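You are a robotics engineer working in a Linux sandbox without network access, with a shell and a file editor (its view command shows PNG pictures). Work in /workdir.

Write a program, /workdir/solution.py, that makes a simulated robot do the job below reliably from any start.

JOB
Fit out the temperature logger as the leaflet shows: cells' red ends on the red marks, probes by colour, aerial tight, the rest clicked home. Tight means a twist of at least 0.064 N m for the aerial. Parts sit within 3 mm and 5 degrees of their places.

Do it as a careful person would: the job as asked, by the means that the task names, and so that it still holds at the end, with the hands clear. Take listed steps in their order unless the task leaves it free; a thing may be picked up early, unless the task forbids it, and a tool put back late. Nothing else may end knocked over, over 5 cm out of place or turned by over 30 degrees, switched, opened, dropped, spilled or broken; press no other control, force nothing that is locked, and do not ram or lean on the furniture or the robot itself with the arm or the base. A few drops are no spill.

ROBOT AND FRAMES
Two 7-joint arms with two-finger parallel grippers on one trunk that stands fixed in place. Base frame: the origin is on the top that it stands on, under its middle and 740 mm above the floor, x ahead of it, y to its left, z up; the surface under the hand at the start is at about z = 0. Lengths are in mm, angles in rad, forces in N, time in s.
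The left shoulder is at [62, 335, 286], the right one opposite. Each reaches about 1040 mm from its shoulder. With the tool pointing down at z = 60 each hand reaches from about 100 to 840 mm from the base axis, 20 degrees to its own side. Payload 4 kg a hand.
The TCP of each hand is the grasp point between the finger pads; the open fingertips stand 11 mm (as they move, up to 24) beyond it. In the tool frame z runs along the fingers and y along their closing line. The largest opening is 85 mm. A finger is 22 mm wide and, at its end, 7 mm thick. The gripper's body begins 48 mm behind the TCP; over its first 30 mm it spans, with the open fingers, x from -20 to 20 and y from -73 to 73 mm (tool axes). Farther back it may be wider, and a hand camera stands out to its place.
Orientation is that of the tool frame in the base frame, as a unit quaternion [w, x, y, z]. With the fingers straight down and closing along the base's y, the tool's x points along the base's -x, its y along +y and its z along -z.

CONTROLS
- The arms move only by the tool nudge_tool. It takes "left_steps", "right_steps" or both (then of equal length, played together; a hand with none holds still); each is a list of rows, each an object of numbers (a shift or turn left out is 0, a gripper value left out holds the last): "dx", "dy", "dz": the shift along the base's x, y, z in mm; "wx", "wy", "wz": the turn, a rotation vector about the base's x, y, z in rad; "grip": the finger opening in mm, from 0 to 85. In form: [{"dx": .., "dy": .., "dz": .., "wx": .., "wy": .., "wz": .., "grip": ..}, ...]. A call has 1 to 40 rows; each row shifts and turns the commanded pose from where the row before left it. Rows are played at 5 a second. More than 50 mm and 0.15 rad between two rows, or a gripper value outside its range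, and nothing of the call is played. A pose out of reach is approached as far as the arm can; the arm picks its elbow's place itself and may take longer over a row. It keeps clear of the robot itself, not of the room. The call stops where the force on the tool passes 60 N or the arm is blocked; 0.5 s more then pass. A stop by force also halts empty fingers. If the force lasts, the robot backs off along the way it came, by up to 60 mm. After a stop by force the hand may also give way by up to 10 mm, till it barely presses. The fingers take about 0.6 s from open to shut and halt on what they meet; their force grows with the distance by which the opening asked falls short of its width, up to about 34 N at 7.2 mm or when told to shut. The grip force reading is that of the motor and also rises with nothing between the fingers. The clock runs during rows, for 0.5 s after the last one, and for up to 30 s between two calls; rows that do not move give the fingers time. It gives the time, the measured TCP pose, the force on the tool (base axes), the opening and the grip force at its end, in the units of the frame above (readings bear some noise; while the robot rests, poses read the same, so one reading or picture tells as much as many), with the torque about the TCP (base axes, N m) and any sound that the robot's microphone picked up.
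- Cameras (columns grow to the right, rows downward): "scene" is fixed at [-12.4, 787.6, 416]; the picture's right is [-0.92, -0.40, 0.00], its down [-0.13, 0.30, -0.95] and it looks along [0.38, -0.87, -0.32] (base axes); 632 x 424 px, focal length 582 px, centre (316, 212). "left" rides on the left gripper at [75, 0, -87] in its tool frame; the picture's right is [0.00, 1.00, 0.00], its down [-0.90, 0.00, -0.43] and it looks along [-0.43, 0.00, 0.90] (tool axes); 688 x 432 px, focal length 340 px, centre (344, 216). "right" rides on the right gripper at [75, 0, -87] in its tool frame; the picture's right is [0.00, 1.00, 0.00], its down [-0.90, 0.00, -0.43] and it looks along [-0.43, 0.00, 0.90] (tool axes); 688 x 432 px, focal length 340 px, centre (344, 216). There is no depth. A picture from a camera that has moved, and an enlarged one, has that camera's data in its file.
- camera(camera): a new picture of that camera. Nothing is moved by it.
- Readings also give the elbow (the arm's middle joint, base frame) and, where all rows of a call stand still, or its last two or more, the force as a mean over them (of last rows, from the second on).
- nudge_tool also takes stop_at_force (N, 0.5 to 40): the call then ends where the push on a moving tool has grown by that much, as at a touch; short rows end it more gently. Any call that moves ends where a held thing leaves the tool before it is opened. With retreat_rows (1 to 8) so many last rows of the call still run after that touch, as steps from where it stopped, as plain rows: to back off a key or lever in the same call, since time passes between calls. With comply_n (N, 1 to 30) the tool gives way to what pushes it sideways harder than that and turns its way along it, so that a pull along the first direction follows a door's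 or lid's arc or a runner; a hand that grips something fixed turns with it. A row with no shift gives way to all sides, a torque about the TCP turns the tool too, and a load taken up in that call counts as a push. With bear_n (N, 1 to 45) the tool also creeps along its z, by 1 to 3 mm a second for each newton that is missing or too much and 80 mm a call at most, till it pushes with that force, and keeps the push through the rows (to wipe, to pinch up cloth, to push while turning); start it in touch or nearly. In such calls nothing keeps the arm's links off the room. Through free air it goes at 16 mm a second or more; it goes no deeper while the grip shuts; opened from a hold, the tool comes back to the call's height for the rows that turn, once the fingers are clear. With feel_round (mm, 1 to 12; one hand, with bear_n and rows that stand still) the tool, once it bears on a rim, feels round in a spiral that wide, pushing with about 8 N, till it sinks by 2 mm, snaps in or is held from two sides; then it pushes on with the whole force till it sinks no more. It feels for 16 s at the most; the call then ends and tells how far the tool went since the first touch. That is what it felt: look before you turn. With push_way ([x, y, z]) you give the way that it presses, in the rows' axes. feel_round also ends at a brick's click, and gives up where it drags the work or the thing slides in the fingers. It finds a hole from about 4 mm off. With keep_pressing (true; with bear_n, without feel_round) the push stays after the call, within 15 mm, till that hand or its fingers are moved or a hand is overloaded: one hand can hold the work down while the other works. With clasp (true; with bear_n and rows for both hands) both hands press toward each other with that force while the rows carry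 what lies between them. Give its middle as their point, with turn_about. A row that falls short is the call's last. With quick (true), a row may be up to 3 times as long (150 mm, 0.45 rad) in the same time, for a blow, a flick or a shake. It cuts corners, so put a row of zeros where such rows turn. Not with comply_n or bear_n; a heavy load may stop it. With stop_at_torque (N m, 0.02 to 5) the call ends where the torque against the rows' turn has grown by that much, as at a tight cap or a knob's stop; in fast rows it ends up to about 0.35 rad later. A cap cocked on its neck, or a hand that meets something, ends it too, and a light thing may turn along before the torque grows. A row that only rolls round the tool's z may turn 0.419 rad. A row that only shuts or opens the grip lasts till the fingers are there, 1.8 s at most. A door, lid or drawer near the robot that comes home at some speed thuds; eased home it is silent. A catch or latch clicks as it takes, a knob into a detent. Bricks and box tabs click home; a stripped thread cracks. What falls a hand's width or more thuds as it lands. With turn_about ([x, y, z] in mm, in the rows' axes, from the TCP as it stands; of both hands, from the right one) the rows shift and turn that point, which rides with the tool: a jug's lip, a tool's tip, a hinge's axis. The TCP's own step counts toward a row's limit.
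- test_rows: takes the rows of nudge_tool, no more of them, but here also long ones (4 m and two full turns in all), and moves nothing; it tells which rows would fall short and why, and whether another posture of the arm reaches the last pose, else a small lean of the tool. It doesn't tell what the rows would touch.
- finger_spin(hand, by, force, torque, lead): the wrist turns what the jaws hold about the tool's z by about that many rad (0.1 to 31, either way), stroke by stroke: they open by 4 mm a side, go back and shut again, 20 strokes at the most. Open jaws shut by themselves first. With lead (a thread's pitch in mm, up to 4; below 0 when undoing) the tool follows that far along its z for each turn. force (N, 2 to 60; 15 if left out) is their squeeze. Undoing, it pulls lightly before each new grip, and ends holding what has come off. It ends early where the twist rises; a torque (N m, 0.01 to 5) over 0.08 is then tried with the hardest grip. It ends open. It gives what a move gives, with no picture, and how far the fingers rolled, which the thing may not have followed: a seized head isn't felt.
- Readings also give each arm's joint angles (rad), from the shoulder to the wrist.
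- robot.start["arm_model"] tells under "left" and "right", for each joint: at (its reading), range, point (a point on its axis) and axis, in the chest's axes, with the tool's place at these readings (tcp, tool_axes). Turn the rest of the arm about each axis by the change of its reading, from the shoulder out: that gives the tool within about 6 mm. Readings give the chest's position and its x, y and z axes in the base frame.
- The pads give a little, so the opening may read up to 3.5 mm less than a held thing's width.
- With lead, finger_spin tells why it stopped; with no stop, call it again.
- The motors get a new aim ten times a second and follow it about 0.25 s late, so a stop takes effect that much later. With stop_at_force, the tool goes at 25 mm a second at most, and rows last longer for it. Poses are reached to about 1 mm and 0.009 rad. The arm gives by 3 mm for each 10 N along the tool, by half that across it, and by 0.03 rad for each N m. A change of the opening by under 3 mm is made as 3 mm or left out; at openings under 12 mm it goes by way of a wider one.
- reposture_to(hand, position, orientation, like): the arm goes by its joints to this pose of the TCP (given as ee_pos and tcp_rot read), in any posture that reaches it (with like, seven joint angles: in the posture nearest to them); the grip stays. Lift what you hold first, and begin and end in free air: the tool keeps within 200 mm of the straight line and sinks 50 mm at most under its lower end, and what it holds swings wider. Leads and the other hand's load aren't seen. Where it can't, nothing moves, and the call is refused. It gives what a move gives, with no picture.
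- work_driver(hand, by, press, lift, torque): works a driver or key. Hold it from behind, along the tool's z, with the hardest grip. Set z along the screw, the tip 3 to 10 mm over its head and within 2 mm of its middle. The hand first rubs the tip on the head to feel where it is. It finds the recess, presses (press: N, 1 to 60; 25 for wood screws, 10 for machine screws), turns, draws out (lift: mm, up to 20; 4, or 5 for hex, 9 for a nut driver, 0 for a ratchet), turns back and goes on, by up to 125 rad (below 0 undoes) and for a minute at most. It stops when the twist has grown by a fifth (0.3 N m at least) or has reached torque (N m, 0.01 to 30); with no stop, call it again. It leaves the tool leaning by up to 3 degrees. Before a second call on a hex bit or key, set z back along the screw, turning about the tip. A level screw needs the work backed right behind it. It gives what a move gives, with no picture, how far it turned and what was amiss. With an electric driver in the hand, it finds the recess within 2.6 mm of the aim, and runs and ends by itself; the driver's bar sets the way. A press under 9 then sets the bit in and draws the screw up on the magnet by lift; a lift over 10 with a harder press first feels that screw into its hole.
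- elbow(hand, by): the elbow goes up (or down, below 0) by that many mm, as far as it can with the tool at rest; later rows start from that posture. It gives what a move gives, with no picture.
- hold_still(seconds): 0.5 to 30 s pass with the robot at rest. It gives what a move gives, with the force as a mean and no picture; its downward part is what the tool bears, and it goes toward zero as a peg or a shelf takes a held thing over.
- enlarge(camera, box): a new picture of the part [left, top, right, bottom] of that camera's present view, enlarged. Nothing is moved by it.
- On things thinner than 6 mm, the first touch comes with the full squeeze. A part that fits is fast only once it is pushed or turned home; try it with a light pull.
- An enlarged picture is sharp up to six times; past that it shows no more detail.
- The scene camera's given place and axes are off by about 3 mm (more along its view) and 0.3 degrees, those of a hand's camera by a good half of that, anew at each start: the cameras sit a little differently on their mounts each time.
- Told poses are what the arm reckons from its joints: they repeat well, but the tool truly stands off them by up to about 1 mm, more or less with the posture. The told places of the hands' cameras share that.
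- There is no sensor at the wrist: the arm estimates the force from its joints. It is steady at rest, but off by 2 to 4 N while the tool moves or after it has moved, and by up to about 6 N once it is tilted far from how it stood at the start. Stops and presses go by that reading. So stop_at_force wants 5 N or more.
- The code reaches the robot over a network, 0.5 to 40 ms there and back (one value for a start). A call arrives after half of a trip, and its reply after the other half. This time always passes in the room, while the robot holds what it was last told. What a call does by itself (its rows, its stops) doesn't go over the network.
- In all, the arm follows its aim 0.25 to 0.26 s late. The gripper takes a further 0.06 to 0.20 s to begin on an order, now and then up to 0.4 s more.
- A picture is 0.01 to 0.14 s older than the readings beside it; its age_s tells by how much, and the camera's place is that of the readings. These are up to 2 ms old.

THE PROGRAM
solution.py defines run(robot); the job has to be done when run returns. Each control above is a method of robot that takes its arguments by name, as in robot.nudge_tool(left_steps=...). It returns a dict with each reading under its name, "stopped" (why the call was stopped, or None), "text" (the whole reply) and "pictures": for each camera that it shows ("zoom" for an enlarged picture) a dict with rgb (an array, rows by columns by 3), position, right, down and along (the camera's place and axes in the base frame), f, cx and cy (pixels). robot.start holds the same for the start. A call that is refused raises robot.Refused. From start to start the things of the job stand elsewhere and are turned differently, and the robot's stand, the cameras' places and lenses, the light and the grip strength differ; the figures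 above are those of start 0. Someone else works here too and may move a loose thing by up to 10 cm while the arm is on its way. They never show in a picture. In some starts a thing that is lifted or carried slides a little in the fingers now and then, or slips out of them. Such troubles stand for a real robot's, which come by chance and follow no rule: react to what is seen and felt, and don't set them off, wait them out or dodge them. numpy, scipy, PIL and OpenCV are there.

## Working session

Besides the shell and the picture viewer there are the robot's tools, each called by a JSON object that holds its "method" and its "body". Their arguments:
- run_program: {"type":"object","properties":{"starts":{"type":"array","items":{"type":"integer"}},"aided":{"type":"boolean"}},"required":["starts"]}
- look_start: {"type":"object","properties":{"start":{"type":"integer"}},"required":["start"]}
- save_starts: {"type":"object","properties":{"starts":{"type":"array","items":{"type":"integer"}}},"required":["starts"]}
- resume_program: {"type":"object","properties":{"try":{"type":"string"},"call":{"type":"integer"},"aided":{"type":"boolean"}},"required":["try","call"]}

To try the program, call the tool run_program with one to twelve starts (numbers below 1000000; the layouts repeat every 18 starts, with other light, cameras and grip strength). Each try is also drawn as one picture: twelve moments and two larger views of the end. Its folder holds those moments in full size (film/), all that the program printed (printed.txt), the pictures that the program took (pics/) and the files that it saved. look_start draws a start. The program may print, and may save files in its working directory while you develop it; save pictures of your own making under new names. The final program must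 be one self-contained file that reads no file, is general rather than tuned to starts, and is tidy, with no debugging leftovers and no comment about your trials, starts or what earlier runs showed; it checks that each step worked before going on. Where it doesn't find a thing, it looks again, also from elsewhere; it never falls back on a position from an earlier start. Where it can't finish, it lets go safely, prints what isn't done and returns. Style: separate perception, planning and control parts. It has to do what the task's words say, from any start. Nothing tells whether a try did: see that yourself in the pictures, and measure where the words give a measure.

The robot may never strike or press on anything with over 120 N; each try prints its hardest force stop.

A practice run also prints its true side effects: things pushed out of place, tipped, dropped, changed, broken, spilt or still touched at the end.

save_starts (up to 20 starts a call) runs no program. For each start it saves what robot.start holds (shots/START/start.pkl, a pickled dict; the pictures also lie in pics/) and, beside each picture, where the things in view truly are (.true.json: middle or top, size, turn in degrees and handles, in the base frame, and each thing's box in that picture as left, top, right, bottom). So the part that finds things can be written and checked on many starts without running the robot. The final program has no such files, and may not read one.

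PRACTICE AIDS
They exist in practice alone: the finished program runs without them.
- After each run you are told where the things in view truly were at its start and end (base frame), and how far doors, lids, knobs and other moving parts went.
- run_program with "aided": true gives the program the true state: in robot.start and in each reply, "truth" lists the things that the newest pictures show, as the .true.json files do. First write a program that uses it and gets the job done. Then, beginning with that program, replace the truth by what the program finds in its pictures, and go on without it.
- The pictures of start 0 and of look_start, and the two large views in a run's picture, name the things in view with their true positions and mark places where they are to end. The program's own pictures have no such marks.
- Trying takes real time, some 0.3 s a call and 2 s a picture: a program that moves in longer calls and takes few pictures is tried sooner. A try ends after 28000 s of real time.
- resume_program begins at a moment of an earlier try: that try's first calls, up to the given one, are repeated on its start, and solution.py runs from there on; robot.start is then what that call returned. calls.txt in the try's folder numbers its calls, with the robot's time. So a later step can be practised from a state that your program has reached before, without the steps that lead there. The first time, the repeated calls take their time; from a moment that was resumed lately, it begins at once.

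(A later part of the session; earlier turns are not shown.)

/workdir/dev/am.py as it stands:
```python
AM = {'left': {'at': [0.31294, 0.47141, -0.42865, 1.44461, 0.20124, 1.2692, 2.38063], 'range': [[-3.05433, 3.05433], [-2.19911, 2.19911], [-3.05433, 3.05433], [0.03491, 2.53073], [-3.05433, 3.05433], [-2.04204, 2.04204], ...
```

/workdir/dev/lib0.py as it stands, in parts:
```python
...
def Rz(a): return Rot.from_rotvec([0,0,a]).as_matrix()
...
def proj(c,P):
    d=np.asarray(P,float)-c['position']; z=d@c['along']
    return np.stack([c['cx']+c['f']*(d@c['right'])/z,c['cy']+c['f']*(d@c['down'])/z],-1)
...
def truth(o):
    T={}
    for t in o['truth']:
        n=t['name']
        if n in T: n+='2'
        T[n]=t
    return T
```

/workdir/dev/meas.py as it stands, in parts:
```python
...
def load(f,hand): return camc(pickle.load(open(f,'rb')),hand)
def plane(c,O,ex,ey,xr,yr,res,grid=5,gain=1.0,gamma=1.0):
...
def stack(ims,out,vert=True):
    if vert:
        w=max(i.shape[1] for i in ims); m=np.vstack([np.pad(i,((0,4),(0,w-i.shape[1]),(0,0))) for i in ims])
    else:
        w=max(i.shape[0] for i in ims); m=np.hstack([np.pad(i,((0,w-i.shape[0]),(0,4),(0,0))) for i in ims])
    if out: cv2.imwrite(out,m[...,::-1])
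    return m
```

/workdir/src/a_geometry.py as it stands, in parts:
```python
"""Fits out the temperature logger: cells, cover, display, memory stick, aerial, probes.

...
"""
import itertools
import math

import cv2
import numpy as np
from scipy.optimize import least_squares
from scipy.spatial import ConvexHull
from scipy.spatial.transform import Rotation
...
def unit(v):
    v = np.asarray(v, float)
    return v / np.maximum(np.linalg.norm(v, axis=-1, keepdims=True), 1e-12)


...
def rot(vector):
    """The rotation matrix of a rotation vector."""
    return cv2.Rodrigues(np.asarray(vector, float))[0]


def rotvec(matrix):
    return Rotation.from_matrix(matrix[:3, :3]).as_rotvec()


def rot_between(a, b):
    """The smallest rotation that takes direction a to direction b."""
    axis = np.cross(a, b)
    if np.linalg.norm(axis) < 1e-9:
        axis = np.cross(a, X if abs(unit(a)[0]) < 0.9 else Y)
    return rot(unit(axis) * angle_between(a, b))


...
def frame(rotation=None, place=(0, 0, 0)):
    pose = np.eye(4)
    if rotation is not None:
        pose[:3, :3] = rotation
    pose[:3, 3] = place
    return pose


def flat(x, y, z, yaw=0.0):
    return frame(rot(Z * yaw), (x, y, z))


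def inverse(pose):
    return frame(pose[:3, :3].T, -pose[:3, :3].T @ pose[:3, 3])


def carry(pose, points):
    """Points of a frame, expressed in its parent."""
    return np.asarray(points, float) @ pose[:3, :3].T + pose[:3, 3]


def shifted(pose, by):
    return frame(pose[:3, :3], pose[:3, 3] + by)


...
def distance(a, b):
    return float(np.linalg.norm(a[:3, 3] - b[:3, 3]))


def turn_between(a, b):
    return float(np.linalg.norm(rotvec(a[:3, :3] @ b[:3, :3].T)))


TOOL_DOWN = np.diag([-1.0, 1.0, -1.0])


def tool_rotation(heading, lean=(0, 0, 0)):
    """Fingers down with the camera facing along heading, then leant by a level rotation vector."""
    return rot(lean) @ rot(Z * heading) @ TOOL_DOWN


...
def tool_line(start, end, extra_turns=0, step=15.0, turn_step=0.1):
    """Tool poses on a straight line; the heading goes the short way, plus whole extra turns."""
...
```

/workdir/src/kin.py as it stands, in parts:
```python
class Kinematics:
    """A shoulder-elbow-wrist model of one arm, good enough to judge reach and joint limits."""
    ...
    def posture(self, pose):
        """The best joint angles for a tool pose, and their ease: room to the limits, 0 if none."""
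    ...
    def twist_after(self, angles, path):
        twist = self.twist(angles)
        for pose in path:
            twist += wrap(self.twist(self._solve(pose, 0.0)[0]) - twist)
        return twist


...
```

View /workdir/view/g1.png

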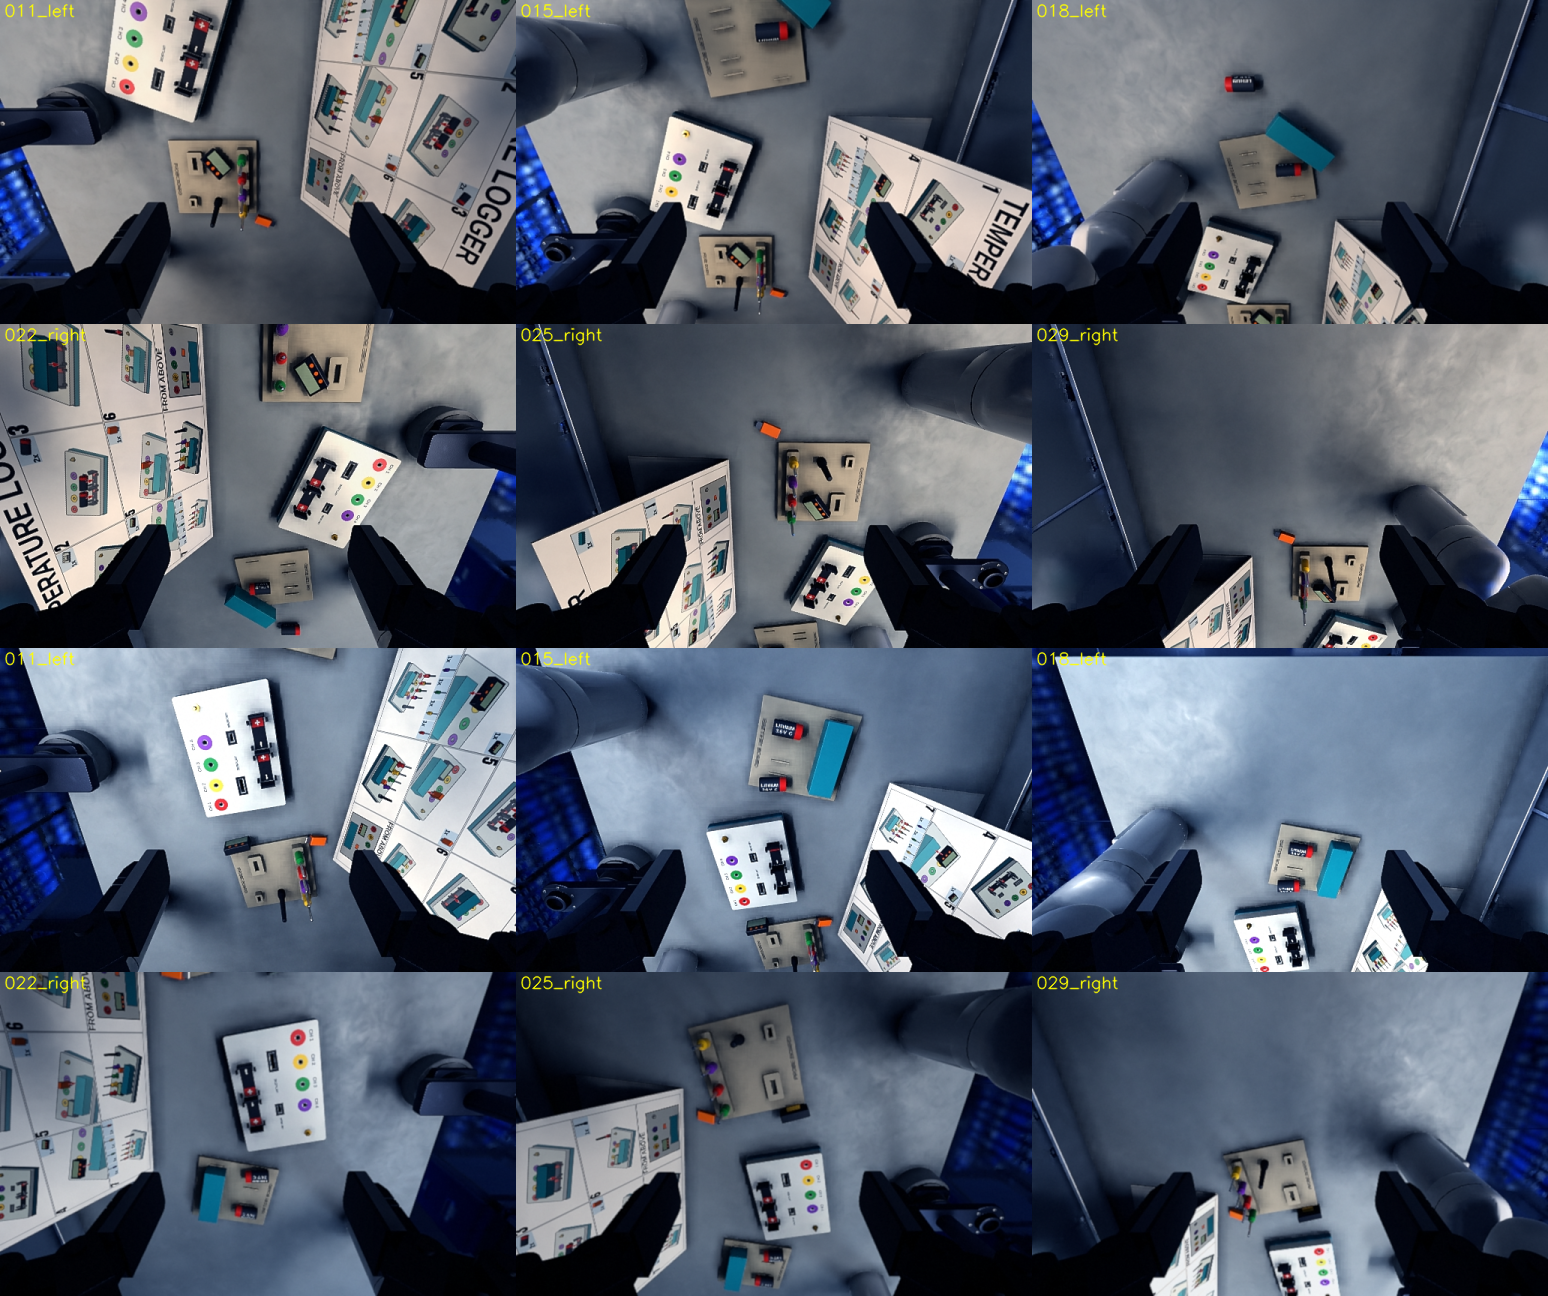

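View /workdir/view/g2.png

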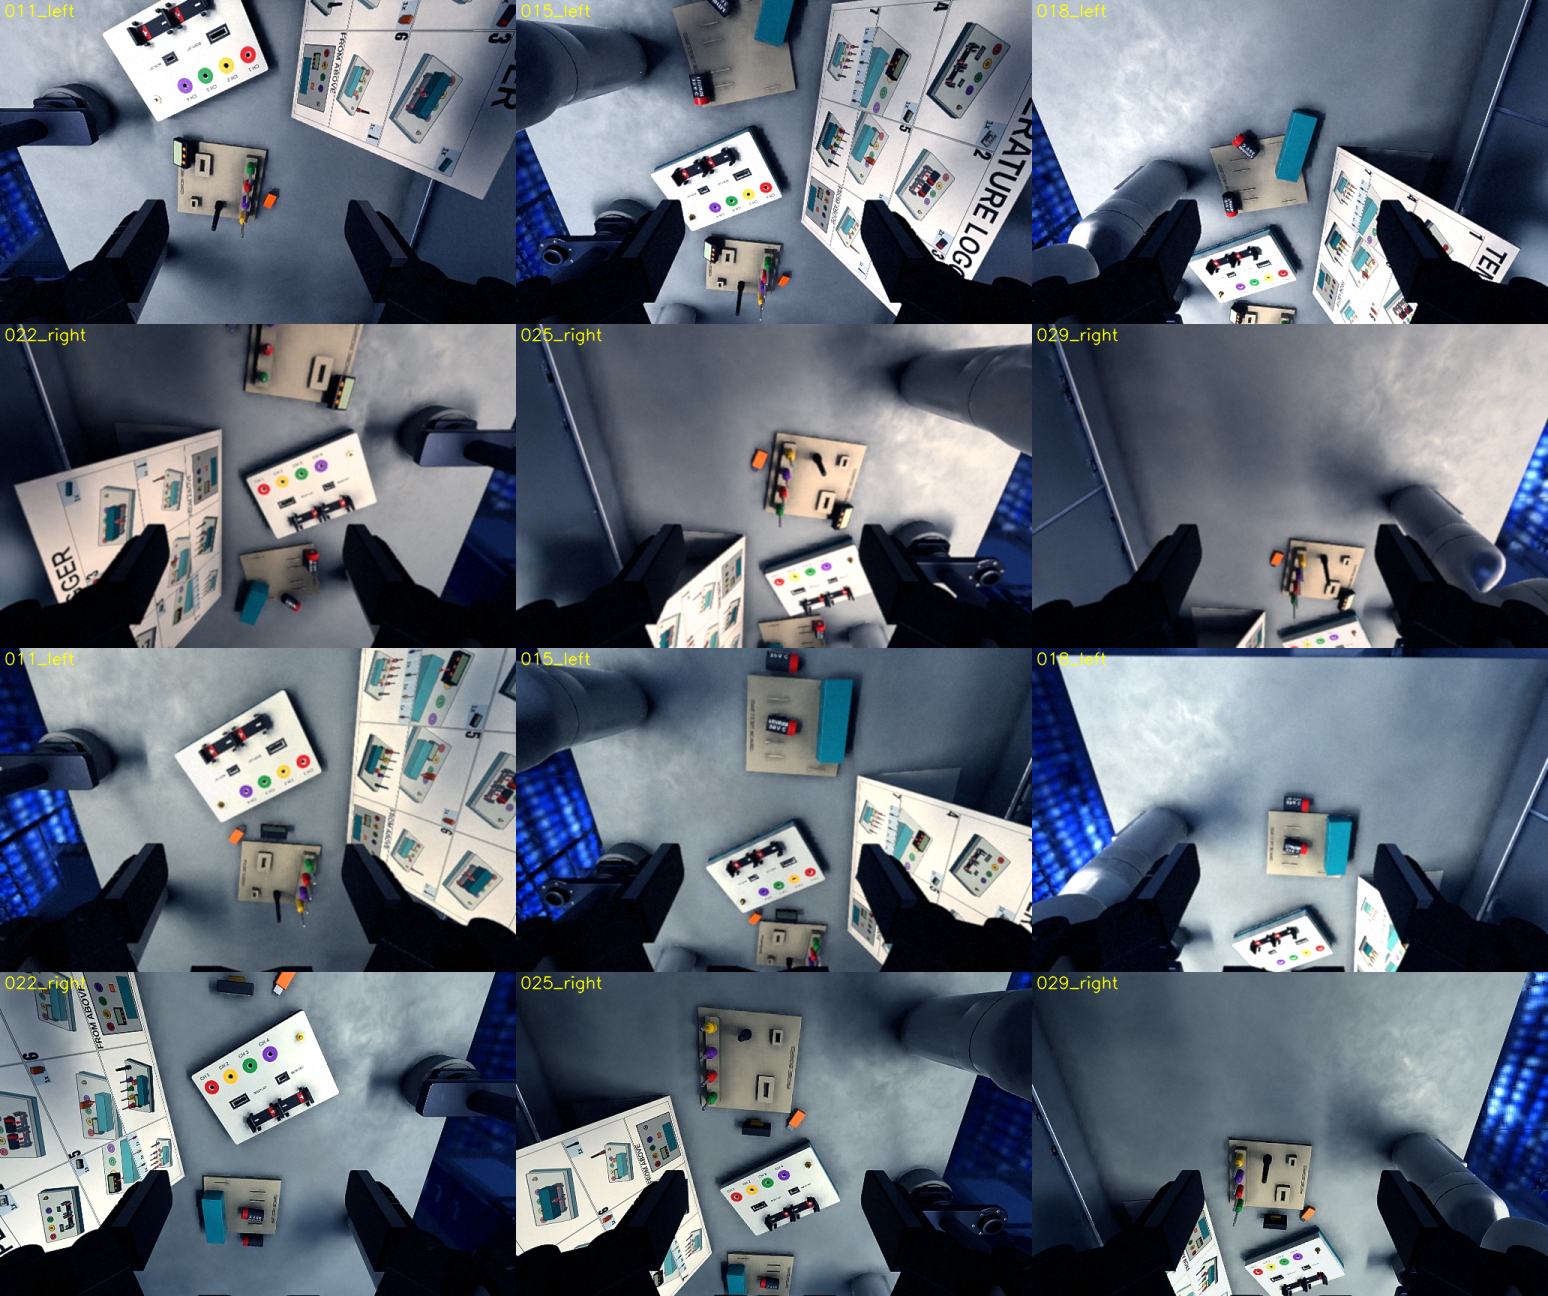

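```bash
cd /workdir; cat > dev/m4.py <<'E'
import sys; sys.path.insert(0,'dev')
from meas import *
from scipy.optimize import minimize
import glob
D=[]
for s in (19,20,21,22):
    d=pickle.load(open(f'runs/010_start{s}/data.pkl','rb'))
    T={t['name']:t for p in d for t in p['truth']}
    D.append((d,T))
def samp(c,P):
    uv=proj(c,P).astype(np.float32)-0.5
    g=np.log(c['rgb'].mean(2).astype(np.float32)+15) if 'g' not in c else c['g']; c['g']=g
    return cv2.remap(g,uv[None,:,0],uv[None,:,1],cv2.INTER_LINEAR,borderValue=np.nan)[0]
def score(x,e=3):
    f,th,L,w=x; tot=0
    u=np.linspace(-1,1,40); s=np.linspace(0,1,30)
    a=np.r_[np.c_[u*w,0*u+e],np.c_[u*w,0*u+L-e],np.c_[0*s+w-e,s*L],np.c_[0*s-w+e,s*L]]
    b=np.r_[np.c_[u*w,0*u-e],np.c_[u*w,0*u+L+e],np.c_[0*s+w+e,s*L],np.c_[0*s-w-e,s*L]]
    for d,T in D:
        t=T['logger leaflet']; R=Rz(np.radians(t['yaw'])); O=np.array(t['centre'])*[1,1,0]
        F=lambda q:O+np.c_[q[:,0],f+q[:,1]*np.sin(th),q[:,1]*np.cos(th)]@R.T
        for c in d: tot+=np.nansum(np.clip(samp(c,F(a))-samp(c,F(b)),-.5,.5))
    return -tot
best=min(([f,th,265/np.cos(th),210] for f in range(-104,-80,3) for th in np.arange(.35,.7,.02)),key=score); print(best,score(best))
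r=minimize(lambda x:score(x*[1,.005,1,1],2),np.array(best)/[1,.005,1,1],method='Nelder-Mead',options=dict(initial_simplex=np.array(best)/[1,.005,1,1]+np.r_[np.zeros((1,4)),np.eye(4)*2])); print(r.x*[1,.005,1,1],r.fun)
c=load('runs/003_start0/pboard.pkl','right')
R=Rz(np.radians(-96))
ims=[plane(c,(352,-254,z),R[:,0],R[:,1],(-95,95),(-95,95),0.33) for z in (10,23,26)]
stack(ims,'view/a.png',False)
c=load('runs/003_start0/bboard.pkl','left'); R=Rz(np.radians(-93))
a=plane(c,(376,272,14),R[:,0],R[:,1],(-95,95),(-95,95),0.33)
c=load('runs/009_start0/disp_d.pkl','right'); R=Rz(np.radians(-100.07)); O=np.array([352,6,0])+R@[-0.3-55,0.8-5,52.2]
b=plane(c,O,R[:,0],R[:,1],(-35,35),(-25,25),0.1,grid=2.5,gamma=2.5)
stack([a,b],'view/b.png',False)
E
python dev/m4.py
```

```text
[-95, np.float64(0.5100000000000001), np.float64(303.6398369493539), 210] -441.18716
[-95.64695243   0.51192403 305.75668939 210.45737278] -380.0589904785156
```

View /workdir/view/a.png

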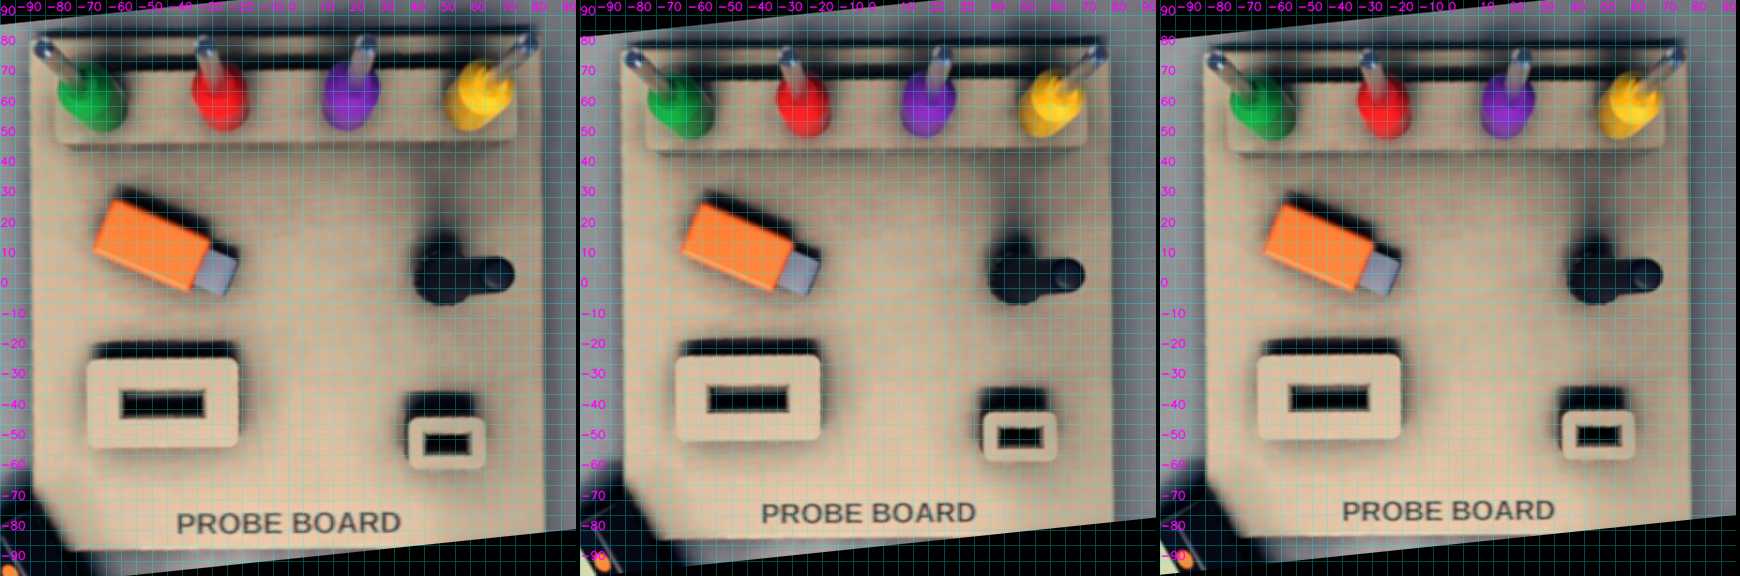

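View /workdir/view/b.png

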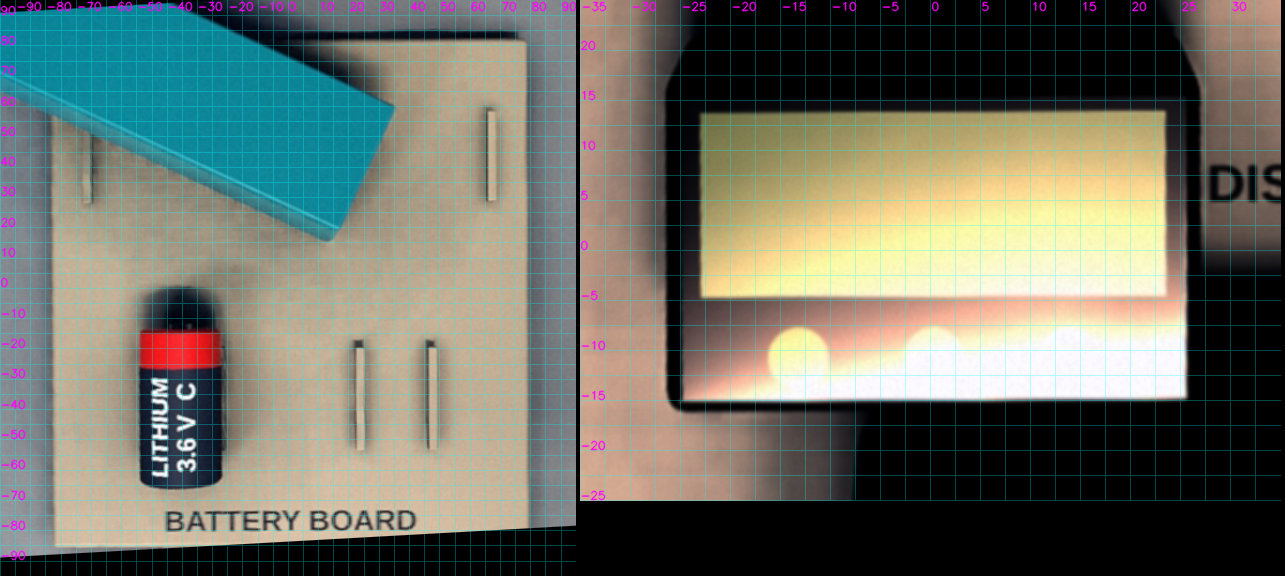

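```bash
cd /workdir; cat > src/b_models.py <<'E'


# =====================================================================================
# Models
# =====================================================================================

PLAIN, DARK, WHITE, BEIGE, SCREEN, RED, ORANGE, YELLOW, GREEN, TEAL, PURPLE = range(11)
NOTHING = -1


class Solid:
    """A convex body of one colour. A very thin one stands for a printed mark."""

    def __init__(self, colour, corners):
        hull = ConvexHull(corners)
        self.colour = colour
        self.corners = hull.points[hull.vertices]
        self.centre = (self.corners.min(0) + self.corners.max(0)) / 2
        self.radius = np.linalg.norm(self.corners - self.centre, axis=1).max()
        self.triangles = hull.points[hull.simplices]
        self.planes, self.face_of = np.unique(hull.equations.round(5) + 0.0, axis=0,
                                              return_inverse=True)
        pairs = [(i, k, j) for i, others in enumerate(hull.neighbors) for k, j in enumerate(others)
                 if self.face_of[i] < self.face_of[j]]
        self.edges = np.array([np.delete(self.triangles[i], k, axis=0) for i, k, _ in pairs])
        self.edge_faces = np.array([self.face_of[[i, j]] for i, _, j in pairs])

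    def heights(self, points):
        """How far points lie above the plane of each face."""
        return points @ self.planes[:, :3].T + self.planes[:, 3]

    def cast(self, origins, directions):
        """How far each ray goes before it enters the solid; infinite where it misses."""
        slope = directions @ self.planes[:, :3].T
        slope[np.abs(slope) < 1e-9] = 1e-9
        reach = -self.heights(origins) / slope
        enter = np.where(slope < 0, reach, 0).max(1)
        return np.where(enter < np.where(slope > 0, reach, np.inf).min(1), enter, np.inf)

    def skin(self, spacing):
        """Points spread evenly over the surface, with their normals and the area of each."""
        a, b, c = self.triangles.transpose(1, 0, 2)
        areas = np.cumsum(np.linalg.norm(np.cross(b - a, c - a), axis=1) / 2)
        count = max(10, int(areas[-1] / spacing ** 2))
        steps = np.arange(count) + 0.5
        which = np.searchsorted(areas, steps * areas[-1] / count)
        u, v = np.outer((0.7548777, 0.5698403), steps)[..., None] % 1
        u, v = np.where(u + v > 1, (1 - u, 1 - v), (u, v))
        points = a[which] + u * (b - a)[which] + v * (c - a)[which]
        return points, self.planes[self.face_of[which], :3], np.full(count, areas[-1] / count)

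    def wires(self, spacing):
        """Points along all edges."""
        return np.concatenate([np.linspace(a, b, 2 + int(np.linalg.norm(b - a) / spacing))
                               for a, b in self.edges])

    def outline(self, eye, spacing):
        """Points on the outline as seen from the eye, and the direction of the edge at each."""
        facing = self.heights(eye)[self.edge_faces] > 0
        starts, ends = self.edges[facing[:, 0] != facing[:, 1]].transpose(1, 0, 2)
        seen = np.linalg.norm(np.cross(ends - starts, unit(starts - eye)), axis=1)
        if not len(seen):
            return np.empty((0, 3)), np.empty((0, 3))
        total = np.cumsum(seen)
        marks = np.arange(spacing / 2, total[-1], spacing)
        which = np.searchsorted(total, marks)
        share = ((total[which] - marks) / seen[which])[:, None]
        return ends[which] + share * (starts - ends)[which], unit(ends - starts)[which]


def block(colour, size, centre, bevel=0.0):
    corners = [np.multiply(signs, np.divide(size, 2) - bevel * (1 - keep))
               for signs in itertools.product((-1, 1), repeat=3) for keep in np.eye(3)]
    return Solid(colour, np.add(corners, centre))


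def turned(colour, profile, x=0.0, y=0.0, sides=24):
    """A solid of revolution about an upright axis; the profile lists radius and height."""
    angles = (np.arange(sides) + 0.5) * math.tau / sides
    grow = 1 + (math.pi / sides) ** 2 / 3
    return Solid(colour, [(x + grow * r * math.cos(a), y + grow * r * math.sin(a), z)
                          for r, z in profile for a in angles])


def patch(colour, width, depth, x, y, z):
    return block(colour, (width, depth, 0.04), (x, y, z + 0.02))


def spot(colour, diameter, x, y, z):
    return turned(colour, [(diameter / 2, z), (diameter / 2, z + 0.04)], x, y)


class Shape:
    """Solids that move as one."""

    def __init__(self, solids):
        self.solids = solids
        self.corners = np.concatenate([solid.corners for solid in solids])
        self.centre = (self.corners.min(0) + self.corners.max(0)) / 2
        self.radius = np.linalg.norm(self.corners - self.centre, axis=1).max()

    def cast(self, origins, directions):
        """The distance and the colour of what each ray meets first."""
        origins = np.broadcast_to(origins, directions.shape)
        reach, colour = np.full(len(directions), np.inf), np.full(len(directions), NOTHING)
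        close = np.flatnonzero(passes_near(self, origins, directions))
        for solid in self.solids if len(close) else ():
            rays = close[passes_near(solid, origins[close], directions[close])]
            if len(rays):
                hit = solid.cast(origins[rays], directions[rays])
                first = hit < reach[rays]
                reach[rays[first]], colour[rays[first]] = hit[first], solid.colour
        return reach, colour

    def holds(self, points, margin=0.0):
        """Which points lie inside, or within the margin."""
        return np.any([solid.heights(points).max(1) < margin for solid in self.solids], axis=0)

    @functools.cached_property
    def cloud(self):
        return thinned(np.concatenate([solid.wires(3) for solid in self.solids]
                                      + [solid.skin(4)[0] for solid in self.solids]), 2)


def passes_near(body, origins, directions):
    offset = body.centre - origins
    along = np.einsum("ij,ij->i", offset, directions)
    return np.einsum("ij,ij->i", offset, offset) - along ** 2 < body.radius ** 2


def thinned(points, spacing):
    return points[np.unique((points / spacing).round(), axis=0, return_index=True)[1]]


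def tip_reach(gap):
    """How far the fingertips stand beyond the TCP."""
    return math.sqrt(57.1 ** 2 - (gap / 2 - 5.6) ** 2) - 32.9


def link(half_width, radius, start, end):
    """A bar of the finger linkage between two (y, z) points."""
    ring = [(radius * math.cos(a), radius * math.sin(a)) for a in np.arange(8) * math.tau / 8]
    return Solid(DARK, [(x, y + dy, z + dz) for x in (-half_width, half_width)
                        for y, z in (start, end) for dy, dz in ring])


HAND_BODY = Shape([
    block(DARK, (40, 84, 52), (0, 0, -74)), block(DARK, (24, 44, 38), (-45, 0, -102)),
    block(DARK, (30, 32, 32), (81, 0, -98)), block(DARK, (35, 32, 20), (52, 0, -115)),
    block(DARK, (52, 90, 35), (56, 0, -152)), turned(DARK, [(38, -100), (38, -145)], sides=12),
    turned(DARK, [(48, -145), (56, -300), (56, -360)], sides=12)])


@functools.cache
def fingers(gap):
    """Both fingers with their linkages, in the tool frame; the gap is a whole number."""
    tip, solids = tip_reach(gap), []
    for side in (-1, 1):
        face = side * gap / 2
        elbow = (face + side * 27, tip - 49)
        knuckle = (side * (57.5 + 0.1 * gap), -63.5 - 0.29 * gap)
        pad = [(x * width, face + side * y, tip - z) for x in (-1, 1) for y in (0, 7)
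               for width, z in ((9.5, 0), (11, 1.5), (11, 37.5))]
        solids += [Solid(DARK, pad), block(DARK, (15, 5.5, 42), (0, face + side * 9.75, tip - 28)),
                   link(19.5, 6.5, (face + side * 6.5, tip - 43), (side * 13, -78)),
                   link(13, 6, (face + side * 6.5, tip - 43), elbow),
                   link(13, 6, elbow, knuckle), link(13, 6, knuckle, (side * 30, -85))]
    return Shape(solids)


STAND = Shape([turned(PLAIN, [(58, 0), (58, 800)], 60, y, 12) for y in (-330, 330)]
              + [turned(PLAIN, [(60, 0), (60, 110)], sides=12),
                 turned(PLAIN, [(35, 0), (35, 800)], sides=12),
                 block(PLAIN, (210, 70, 140), (0, 0, 70))])


class Kind(Shape):
    """What a thing looks like, how it can lie, and how it is held and fitted.

    key: the colour that it is first picked out by.  downs: the directions, in its own frame, that
    point down when it rests.  spins: how many turns about its z leave it looking the same.
    """

    def __init__(self, solids, key, downs=(-Z,), spins=1, grips=(), fitting=None):
        super().__init__(solids)
        self.key, self.grips, self.fitting = key, grips, fitting
        self.rests = [rot_between(down, -Z) for down in unit(downs)]
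        self.twins = [flat(0, 0, 0, k * math.tau / spins) for k in range(spins)]
        self.is_round = spins > 4

    @functools.cached_property
    def flecks(self):
        """Open surface points: their places, normals, areas and colours."""
        parts = []
        for solid in self.solids:
            points, normals, areas = solid.skin(min(self.radius / 6, solid.radius / 2.5))
            keep = ~self.holds(points + 0.02 * normals) & (solid.colour != PLAIN)
            parts.append((points[keep], normals[keep], areas[keep],
                          np.full(keep.sum(), solid.colour)))
        return [np.concatenate(column) for column in zip(*parts)]


@dataclass
class Grip:
    """A family of grasps: the jaws close along one axis of the part, and tilt about it."""
    axis: np.ndarray
    width: float
    point: tuple
    depths: tuple
    cost: float = 0.0


@dataclass
class Fitting:
    """How a part goes in: the depth of its way in, its hardest push and the most lean allowed."""
    depth: float
    force: float
    lean: float


CASE_HEIGHT = 36.2
SOCKETS = {PURPLE: (30, 40), GREEN: (-8, 40), YELLOW: (-46, 40), RED: (-84, 40)}
DISPLAY_SLOT, STICK_SLOT, STUD, BAY_Y, BAY_XS = (-55, -5), (30, -5), (84, 40), -51, (28.5, -28.5)


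def case_solids():
    solids = [block(WHITE, (214, 154, 12), (0, 0, -6), 1.2),
              block(PLAIN, (214, 154, CASE_HEIGHT - 12), (0, 0, -6 - CASE_HEIGHT / 2)),
              patch(DARK, 35, 17, *DISPLAY_SLOT, 0), patch(DARK, 22.7, 15.2, *STICK_SLOT, 0),
              turned(PLAIN, [(6.5, 0), (6.5, 3)], *STUD, 6), turned(PLAIN, [(3, 3), (3, 12)], *STUD)]
    solids += [spot(colour, 25, x, y, 0) for colour, (x, y) in SOCKETS.items()]
    solids += [block(DARK, (5.4, 24.6, 21), (x, BAY_Y, 10.5)) for x in (-57.4, -0.3, 56.8)]
    for x in BAY_XS:
        solids += [patch(DARK, 50, 22, x - 0.3, BAY_Y, 0), patch(RED, 13.5, 19, x + 17, BAY_Y, 0.04)]
        solids += [block(DARK, (6, 3.3, 16), (x - 0.3 + dx, BAY_Y + dy, 8))
                   for dx in (-20.1, 20.1) for dy in (-15.3, 15.3)]
    return solids


def probe_kind(colour):
    return Kind([turned(PLAIN, [(2.4, -14), (3, -13.4), (3, 0)]),
                 turned(colour, [(7.4, 0), (8, 0.6), (8, 24), (3.6, 30)]),
                 turned(PLAIN, [(2.5, 30), (2.5, 70.5), (1.2, 72)])],
                colour, (-Z, X), 24, [Grip(Y, 16, (0, 0, 12), (6, 2, -1, -3))],
                Fitting(14, 22, 1.0))


CASE = Kind(case_solids(), WHITE)
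CELL = Kind([turned(DARK, [(12.4, -25), (13, -24.4), (13, 12.2)]),
             turned(RED, [(13, 12.2), (13, 23.8)]), turned(PLAIN, [(3.5, 23.8), (3.5, 25)])],
            RED, (X, -Z), 24,
            [Grip(Y, 26, (0, 0, 0), (7, 4)), Grip(Z, 50, (0, 0, 0), (7, 4), 0.5)],
            Fitting(21, 18, 0.45))
COVER = Kind([block(TEAL, (128, 42, 32), (0, 0, 16), 0.8)], TEAL, (-Z, Y, Z), 2,
             [Grip(Y, 42, (x, 0, 16), (6, 2, -3), abs(x) / 30) for x in (0, -18, 18, -36, 36)]
             + [Grip(Z, 32, (0, 0, 16), (-8,), 0.5)],
             Fitting(26, 22, 0.3))
DISPLAY = Kind([block(DARK, (54, 34, 16), (0, 0, 8), 1.1), block(PLAIN, (24, 6, 8), (0, 0, -4)),
                patch(SCREEN, 46.5, 18.5, 0, 4.7, 16)]
               + [spot(ORANGE, 6, x, -10.8, 16) for x in (-13.6, 0, 13.6)], DARK,
               (-Z, (0, 0.55, -1), (0, -0.55, -1), Y, -Y, X, -X, Z), 1,
               [Grip(X, 54, (0, 0, 8), (6.5, 3, 0, -3)), Grip(Y, 34, (0, 0, 8), (6.5, 3, 0, -3), 0.1)],
               Fitting(8, 22, 0.85))
STICK = Kind([block(ORANGE, (19, 12, 34), (0, 0, 17), 0.9), block(PLAIN, (12, 4.5, 11), (0, 0, -5.5))],
             ORANGE, (Y, X, -Z, Z), 2,
             [Grip(axis, width, (0, 0, z), (4.5, 1, -2, -4), 0.1 * k)
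              for axis, width in ((X, 19), (Y, 12)) for k, z in enumerate((13, 20))],
             Fitting(11, 22, 1.0))
AERIAL = Kind([turned(DARK, [(9, 0), (9, 15), (5.5, 28)]),
               turned(DARK, [(5.5, 28), (4.2, 81.5), (3.2, 84), (1.2, 85)])], DARK, (-Z, X), 24,
              [Grip(Y, 18, (0, 0, 12), (2, -1, -4.8))], Fitting(9, 6, 0.08))
PROBES = {colour: probe_kind(colour) for colour in SOCKETS}
PROBE_BOARD = Kind([block(BEIGE, (170, 170, 10), (0, 0, 5)), block(BEIGE, (146, 24, 16), (0, 58, 18)),
                    block(BEIGE, (48, 28, 10), (-40, -36, 15)), patch(DARK, 26, 8, -40, -36, 20),
                    block(BEIGE, (24, 16, 13), (50, -48, 16.5)), patch(DARK, 14, 6, 50, -48, 23)],
                   BEIGE)
BATTERY_BOARD = Kind([block(BEIGE, (160, 170, 10), (0, 0, 5))], BEIGE, spins=2)
LEAFLET = Kind([Solid(WHITE, [(x, y + back, z) for x in (-210.5, 210.5) for back in (0, 1.5)
                              for y, z in ((-95.6, 0), (54.2, 266.5))])], WHITE)


@dataclass(eq=False)
class Thing:
    """One thing on the table. A part has seats: the poses that it may end in, in the case's frame."""
    name: str
    kind: Shape
    pose: np.ndarray = None
    seats: tuple = ()
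    fitted: bool = False

    @property
    def middle(self):
        return carry(self.pose, self.kind.centre)


def job_parts():
    """The parts in the leaflet's order."""
    bays = tuple(frame(rot(Y * math.pi / 2), (x, BAY_Y, 13)) for x in BAY_XS)
    names = {PURPLE: "purple", GREEN: "green", YELLOW: "yellow", RED: "red"}
    return [Thing("first cell", CELL, seats=bays[:1]), Thing("second cell", CELL, seats=bays[1:]),
            Thing("cover", COVER, seats=(flat(0, BAY_Y, 0),)),
            Thing("display", DISPLAY, seats=(flat(*DISPLAY_SLOT, 0),)),
            Thing("memory stick", STICK, seats=(flat(*STICK_SLOT, 0),)),
            Thing("aerial", AERIAL, seats=(flat(*STUD, 3),))] + [
            Thing(f"{names[colour]} probe", PROBES[colour], seats=(flat(*socket, 0),))
            for colour, socket in SOCKETS.items()]
E
python - <<'E'
s=open('/workdir/src/a_geometry.py').read()
s=s.replace("import itertools\nimport math\n","import functools\nimport itertools\nimport math\nfrom dataclasses import dataclass\n").replace("from scipy.optimize import least_squares\n","")
open('/workdir/src/a_geometry.py','w').write(s)
E
cat > dev/t2.py <<'E'
import time; t=time.time()
exec(open('src/a_geometry.py').read()); print(time.time()-t); exec(open('src/b_models.py').read()); print(time.time()-t)
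for n in 'CASE CELL COVER DISPLAY STICK AERIAL PROBE_BOARD BATTERY_BOARD LEAFLET'.split():
    k=globals()[n]; print(n,len(k.flecks[0]),len(k.cloud),sum(len(s.planes) for s in k.solids),time.time()-t)
print(len(fingers(30).cloud),len(HAND_BODY.cloud),time.time()-t)
import resource; print(resource.getrusage(0).ru_maxrss)
E
python dev/t2.py
```

```text
0.4744589328765869
0.5412068367004395
CASE 502 11037 272 0.5664725303649902
CELL 232 716 102 0.5712544918060303
COVER 161 1454 26 0.5732455253601074
DISPLAY 256 768 116 0.5786304473876953
STICK 140 314 32 0.5800435543060303
AERIAL 71 620 124 0.5841281414031982
PROBE_BOARD 234 5471 36 0.5897235870361328
BATTERY_BOARD 160 4080 6 0.5925097465515137
LEAFLET 137 15982 6 0.6048576831817627
3810 11565 0.6277813911437988
87136
```

```bash
cd /workdir; python - <<'E'
s=open('src/b_models.py').read()
s=s.replace('''        return thinned(np.concatenate([solid.wires(3) for solid in self.solids]
                                      + [solid.skin(4)[0] for solid in self.solids]), 2)
''','''        """Surface points, close enough for checks on room."""
        step = max(3.0, self.radius / 20)
        return thinned(np.concatenate([solid.wires(step) for solid in self.solids]
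                                      + [solid.skin(1.5 * step)[0] for solid in self.solids]), step / 3)
''')
open('src/b_models.py','w').write(s)
E
cat > src/d_planning.py <<'E'


# =====================================================================================
# Planning
# =====================================================================================

E
cat src/kin.py >> src/d_planning.py
cat >> src/d_planning.py <<'E'


class Relief:
    """The height of everything on the table, by the square millimetre, grown by a few margins."""

    CORNER, SIZE, MARGINS = np.array([-120, -720]), np.array([960, 1480]), (1, 3, 6, 12)

    def __init__(self, things):
        heights = np.zeros(self.SIZE, np.float32)
        for thing in things:
            for solid in thing.kind.solids:
                window, top = self._top_view(solid, thing.pose.tobytes())
                heights[window] = np.maximum(heights[window], top)
        self.grown = {m: cv2.dilate(heights, disc(m)) for m in self.MARGINS}

    @classmethod
    @functools.lru_cache(maxsize=80)
    def _top_view(cls, solid, pose_bytes):
        pose = np.frombuffer(pose_bytes).reshape(4, 4)
        corners = carry(pose, solid.corners)
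        low, high = cls._cells(corners).min(0), cls._cells(corners).max(0) + 1
        window = np.s_[low[0]:high[0], low[1]:high[1]]
        x, y = np.mgrid[window] + cls.CORNER[:, None, None]
        origins = carry(inverse(pose), np.stack([x, y, np.full_like(x, 1000)], -1).reshape(-1, 3))
        drop = solid.cast(origins, -pose[2:3, :3])
        return window, np.maximum(1000 - drop, 0).reshape(x.shape).astype(np.float32)

    @classmethod
    def _cells(cls, points):
        return np.clip((points[..., :2] - cls.CORNER + 0.5).astype(int), 0, cls.SIZE - 1)

    def height(self, points, margin):
        cells = self._cells(points)
        return self.grown[margin][cells[..., 0], cells[..., 1]]

    def room(self, points, margin):
        """How far the points could sink before one comes within the margin of something."""
        return float((points[:, 2] - self.height(points, margin)).min())

    def hides(self, target, eye):
        return self.room(np.linspace(target, eye, 80)[3:], 3) < 0


class Planner:
    """Finds tool poses and ways for one arm."""

    FAR_SIDE = 410

    def __init__(self, side, model, chest):
        self.sign = 1 if side == "left" else -1
        self.kinematics = Kinematics(model, chest)

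    def station(self, x, y):
        """A pose high over the arm's own half, with the camera facing the middle."""
        return frame(tool_rotation(-self.sign * math.pi / 2), (x, self.sign * y, 380))

    def cost(self, relief, tool, gaps):
        """Zero for a tool pose with room all round and within easy reach; infinite for a bad one."""
        tips = carry(tool, np.concatenate([fingers(round(gap)).cloud for gap in gaps]))
        if relief.room(tips, 1) < 0.6:
            return math.inf
        body = carry(tool, HAND_BODY.cloud)
        if relief.room(body, 6) < 5 or (self.sign * body[:, 1]).min() < -self.FAR_SIDE:
            return math.inf
        ease = self.kinematics.posture(tool)[1]
        if ease < 0.08:
            return math.inf
        return (1.0 * (relief.room(tips, 3) < 0.6) + 0.25 * (relief.room(tips, 6) < 0.6)
                + 0.4 * (relief.room(body, 12) < 10) + 6 * max(0, 0.35 - ease))

    def windings(self, angles, start, end):
        """The whole extra turns that bring the wrist to the end pose within its limits."""
        goal = self.kinematics.twist(self.kinematics.posture(end)[0])
        twist = self.kinematics.twist_after(angles, tool_line(start, end, 0, 60, 0.4))
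        return round((twist - goal) / math.tau) * self.kinematics.winding

    def way(self, relief, angles, start, end, cloud):
        """Tool poses from start to end that keep the cloud over everything, or None."""
        line = tool_line(start, end, self.windings(angles, start, end), 30, 0.13)
        shares = np.linspace(0, 1, len(line) + 1)
        best, best_cost = None, math.inf
        for bow in (0, 70, 140):
            path = [shifted(pose, X * bow * math.sin(math.pi * share))
                    for pose, share in zip([start] + line, shares)]
            floor = max(pose[2, 3] + 15 - relief.room(carry(pose, cloud), 12) for pose in path)
            path = [shifted(pose, Z * max(0, floor - pose[2, 3])) for pose in path]
            ease = min(self.kinematics.posture(pose)[1] for pose in path[::2])
            cost = floor + 0.3 * bow + 600 * max(0, 0.15 - ease)
            if ease > 0 and cost < best_cost:
                best, best_cost = path + [end], cost
            if ease > 0.15 and floor < 250:
                break
        return best

    def lookouts(self, relief, start, target, radius, tried=()):
        """Two tool poses whose camera sees the target from either side, and their cost."""
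        options = []
        for heading in np.arange(12) * math.tau / 12:
            rotation = tool_rotation(heading)
            for rise in (0, 50, 110, 180):
                height = min(150 + 1.5 * radius, 290) + rise
                eyes = [target + height * (rot(Z * heading) @ (-back, aside, 1))
                        for back, aside in ((0.15, -0.4), (0.3, 0.4))]
                poses = [frame(rotation, eye - rotation @ CAMERA_PLACE) for eye in eyes]
                cost = sum(self.cost(relief, pose, (85,)) for pose in poses)
                if math.isfinite(cost):
                    cost += rise / 80 + 0.2 * turn_between(start, poses[0])
                    cost += sum(2 * relief.hides(target, eye) for eye in eyes)
                    cost += sum(3 * max(0, 1.6 - turn_between(old, poses[0])) for old in tried)
                    options.append((cost, sorted(poses, key=lambda pose: distance(start, pose))))
                    break
        return min(options, key=lambda option: option[0], default=(math.inf, None))
E
python - <<'E'
s=open('/workdir/src/a_geometry.py').read()
s=s.replace('''TOOL_DOWN = np.diag([-1.0, 1.0, -1.0])
''','''def disc(radius):
    return cv2.getStructuringElement(cv2.MORPH_ELLIPSE, (2 * radius + 1,) * 2)


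TOOL_DOWN = np.diag([-1.0, 1.0, -1.0])
CAMERA_PLACE = np.array([75.0, 0.0, -87.0])
''')
open('/workdir/src/a_geometry.py','w').write(s)
E
cat > dev/t3.py <<'E'
import time
for f in ('src/a_geometry.py','src/b_models.py','src/d_planning.py','dev/am.py'): exec(open(f).read())
print(len(fingers(30).cloud),len(HAND_BODY.cloud))
for side in ('left','right'):
    p=Planner(side,AM[side],np.array([0,0,285.8])); k=p.kinematics
    a=p.station(320,280); q=k.posture(a)[0]
    print([k.twist_after(q,tool_line(a,a,n,60,0.4))-k.twist(q) for n in (-1,0,1)])
t=time.time(); r=Relief([Thing('s',STAND,np.eye(4)),Thing('c',CASE,flat(300,0,36.2,1)),Thing('l',LEAFLET,flat(560,0,0,-1.6))]); print(time.time()-t)
t=time.time(); r=Relief([Thing('s',STAND,np.eye(4)),Thing('c',CASE,flat(300,0,36.2,1)),Thing('l',LEAFLET,flat(560,0,0,-1.6))]); print(time.time()-t)
t=time.time()
for i in range(100): c=p.cost(r,a,(30,20))
print(c,(time.time()-t)*10)
t=time.time(); print(p.lookouts(r,a,np.array([400,-200,10]),30),time.time()-t)
cv2.imwrite('view/a.png',np.clip(r.grown[1],0,255).astype(np.uint8))
E
python dev/t3.py
```

```text
2587 1775
[np.float64(6.283185307179586), np.float64(0.0), np.float64(-6.283185307179588)]
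[np.float64(6.283185307179586), np.float64(0.0), np.float64(-6.283185307179586)]
0.1923532485961914
0.08120036125183105
0.0 1.351618766784668
(0.10471975511965972, [array([[   0.5       ,   -0.8660254 ,    0.        ,  324.2000185 ],
       [  -0.8660254 ,   -0.5       ,    0.        , -224.71058084],
       [   0.        ,    0.        ,   -1.        ,  118.        ],
       [   0.        ,    0.        ,    0.        ,    1.        ]]), array([[   0.5       ,   -0.8660254 ,    0.        ,  444.6749815 ],
       [  -0.8660254 ,   -0.5       ,    0.        , -121.37933778],
       [   0.        ,    0.        ,   -1.        ,  118.        ],
       [   0.        ,    0.        ,    0.        ,    1.        ]])]) 0.05225944519042969
```

```bash
cd /workdir; sed -i 's/ \* self.kinematics.winding//' src/d_planning.py
cat > dev/e7.py <<'E'

import pickle
np.set_printoptions(precision=2,suppress=True,linewidth=150)
class A:
    last=None
    def __init__(s,robot,side):
        s.r=robot; s.side=side; A.last=robot.start
        s.plan=Planner(side,robot.start['arm_model'][side],np.array(robot.start['chest position']))
    def get(s,k): return A.last[s.side+'_'+k]
    @property
    def pose(s):
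        q=s.get('tcp_rot'); return frame(Rotation.from_quat([*q[1:],q[0]]).as_matrix(),s.get('ee_pos'))
    def follow(s,path,still=0):
        rows=[]; a=s.pose
        for b in path:
            d=b[:3,3]-a[:3,3]; w=rotvec(b[:3,:3]@a[:3,:3].T); a=b
            n=max(1,math.ceil(np.linalg.norm(d)/45),math.ceil(np.linalg.norm(w)/0.14))
            rows+=[dict(zip(('dx','dy','dz','wx','wy','wz'),map(float,np.r_[d,w]/n)))]*n
        rows+=[{}]*still
        while rows:
            o=s.r.nudge_tool(**{s.side+'_steps':rows[:40]}); A.last=o; rows=rows[40:]
            if o['stopped']: print('STOP',o['stopped']); break
        if distance(s.pose,path[-1])>3: print('SHORT',s.side,s.pose[:3,3],path[-1][:3,3],s.get('joint angles'))
    def go(s,relief,T):
        w=s.plan.way(relief,s.get('joint angles'),s.pose,T,np.concatenate([fingers(85).cloud,HAND_BODY.cloud]))
        if w is None: print('NO WAY',s.side,T[:3,3]); return False
        s.follow(w,2); return True
def run(robot):
    L=A(robot,'left'); R=A(robot,'right'); data=[]; truth={}
    def pic(a,tag,target=None,width=0):
        if target is None: o=robot.camera(camera=a.side); p=o['pictures'][a.side]
        else:
            P=carry(inverse(a.pose),target)-[75,0,-87]
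            z=P@[-0.43,0,0.903]; u=344+340*P[1]/z; v=216+340*(P@[-0.903,0,-0.43])/z
            w=min(343,max(340*width/z/2,57)); hh=w*432/688
            u=np.clip(u,w,688-w); v=np.clip(v,hh,432-hh)
            o=robot.enlarge(camera=a.side,box=[int(u-w),int(v-hh),int(u+w),int(v+hh)]); p=o['pictures']['zoom']
        p.update(hand=a.side,tool=a.pose,gap=a.get('finger_gap'),tag=tag); data.append(p)
        n=0
        for t in o.get('truth',[]):
            k=t['name']
            if k=='lithium cell':
                k+='2' if 'lithium cell' in truth and np.linalg.norm(np.subtract(truth[k]['centre'],t['centre']))>20 else ''
            truth[k]=t
    blind=Relief([Thing('stand',STAND,np.eye(4)),Thing('all',Shape([block(PLAIN,(500,1200,270),(550,0,135))]),np.eye(4))])
    R.go(blind,R.plan.station(320,520))
    for a in (L,R):
        for y in (40,280,520):
            a.go(blind,a.plan.station(320,y)); pic(a,'survey')
    things=[Thing('stand',STAND,np.eye(4))]
    for k,t in truth.items():
        P=flat(*t['centre'][:2],0,math.radians(t['yaw']))
        if 'leaflet' in k: things.append(Thing(k,LEAFLET,P))
        elif k=='probe board': things.append(Thing(k,PROBE_BOARD,P))
        else:
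            sz=t['size']; h=t['foot_top_z'][1]
            if 'stick' in k and t['tilt']>45: sz=(19,45)
            things.append(Thing(k,Shape([block(PLAIN,(sz[0],sz[1],h),(0,0,h/2))]),P))
    c=np.array([*truth['logger case']['centre'][:2],36.])
    for a,names in ((L,['lithium cell','lithium cell2','battery cover']),(R,['display module','memory stick','aerial','purple probe','green probe'])):
        relief=Relief(things); used=[]
        for i in range(2):
            cost,poses=a.plan.lookouts(relief,a.pose,c+Z*25,60,used)
            if poses is None: print('no lookout case'); break
            used.append(poses[0])
            for P in poses:
                if a.go(relief,P): pic(a,'case',c,420)
        for n in names:
            if n not in truth: print('missing',n); continue
            t=truth[n]; rad=np.linalg.norm(t['size'])/2
            cost,poses=a.plan.lookouts(Relief([x for x in things if x.name!=n]),a.pose,np.array(t['centre']),rad)
            print(n,round(cost,2))
            if poses is None: continue
            for P in poses:
                if a.go(relief,P): pic(a,n,np.array(t['centre']),3.2*rad+70)
        a.go(relief,a.plan.station(320,520))
    pickle.dump((data,truth),open('data.pkl','wb'))
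    print('done',A.last['time_s'])
E
cat src/a_geometry.py src/b_models.py src/d_planning.py dev/e7.py > solution.py
```

```text
(no output)
```

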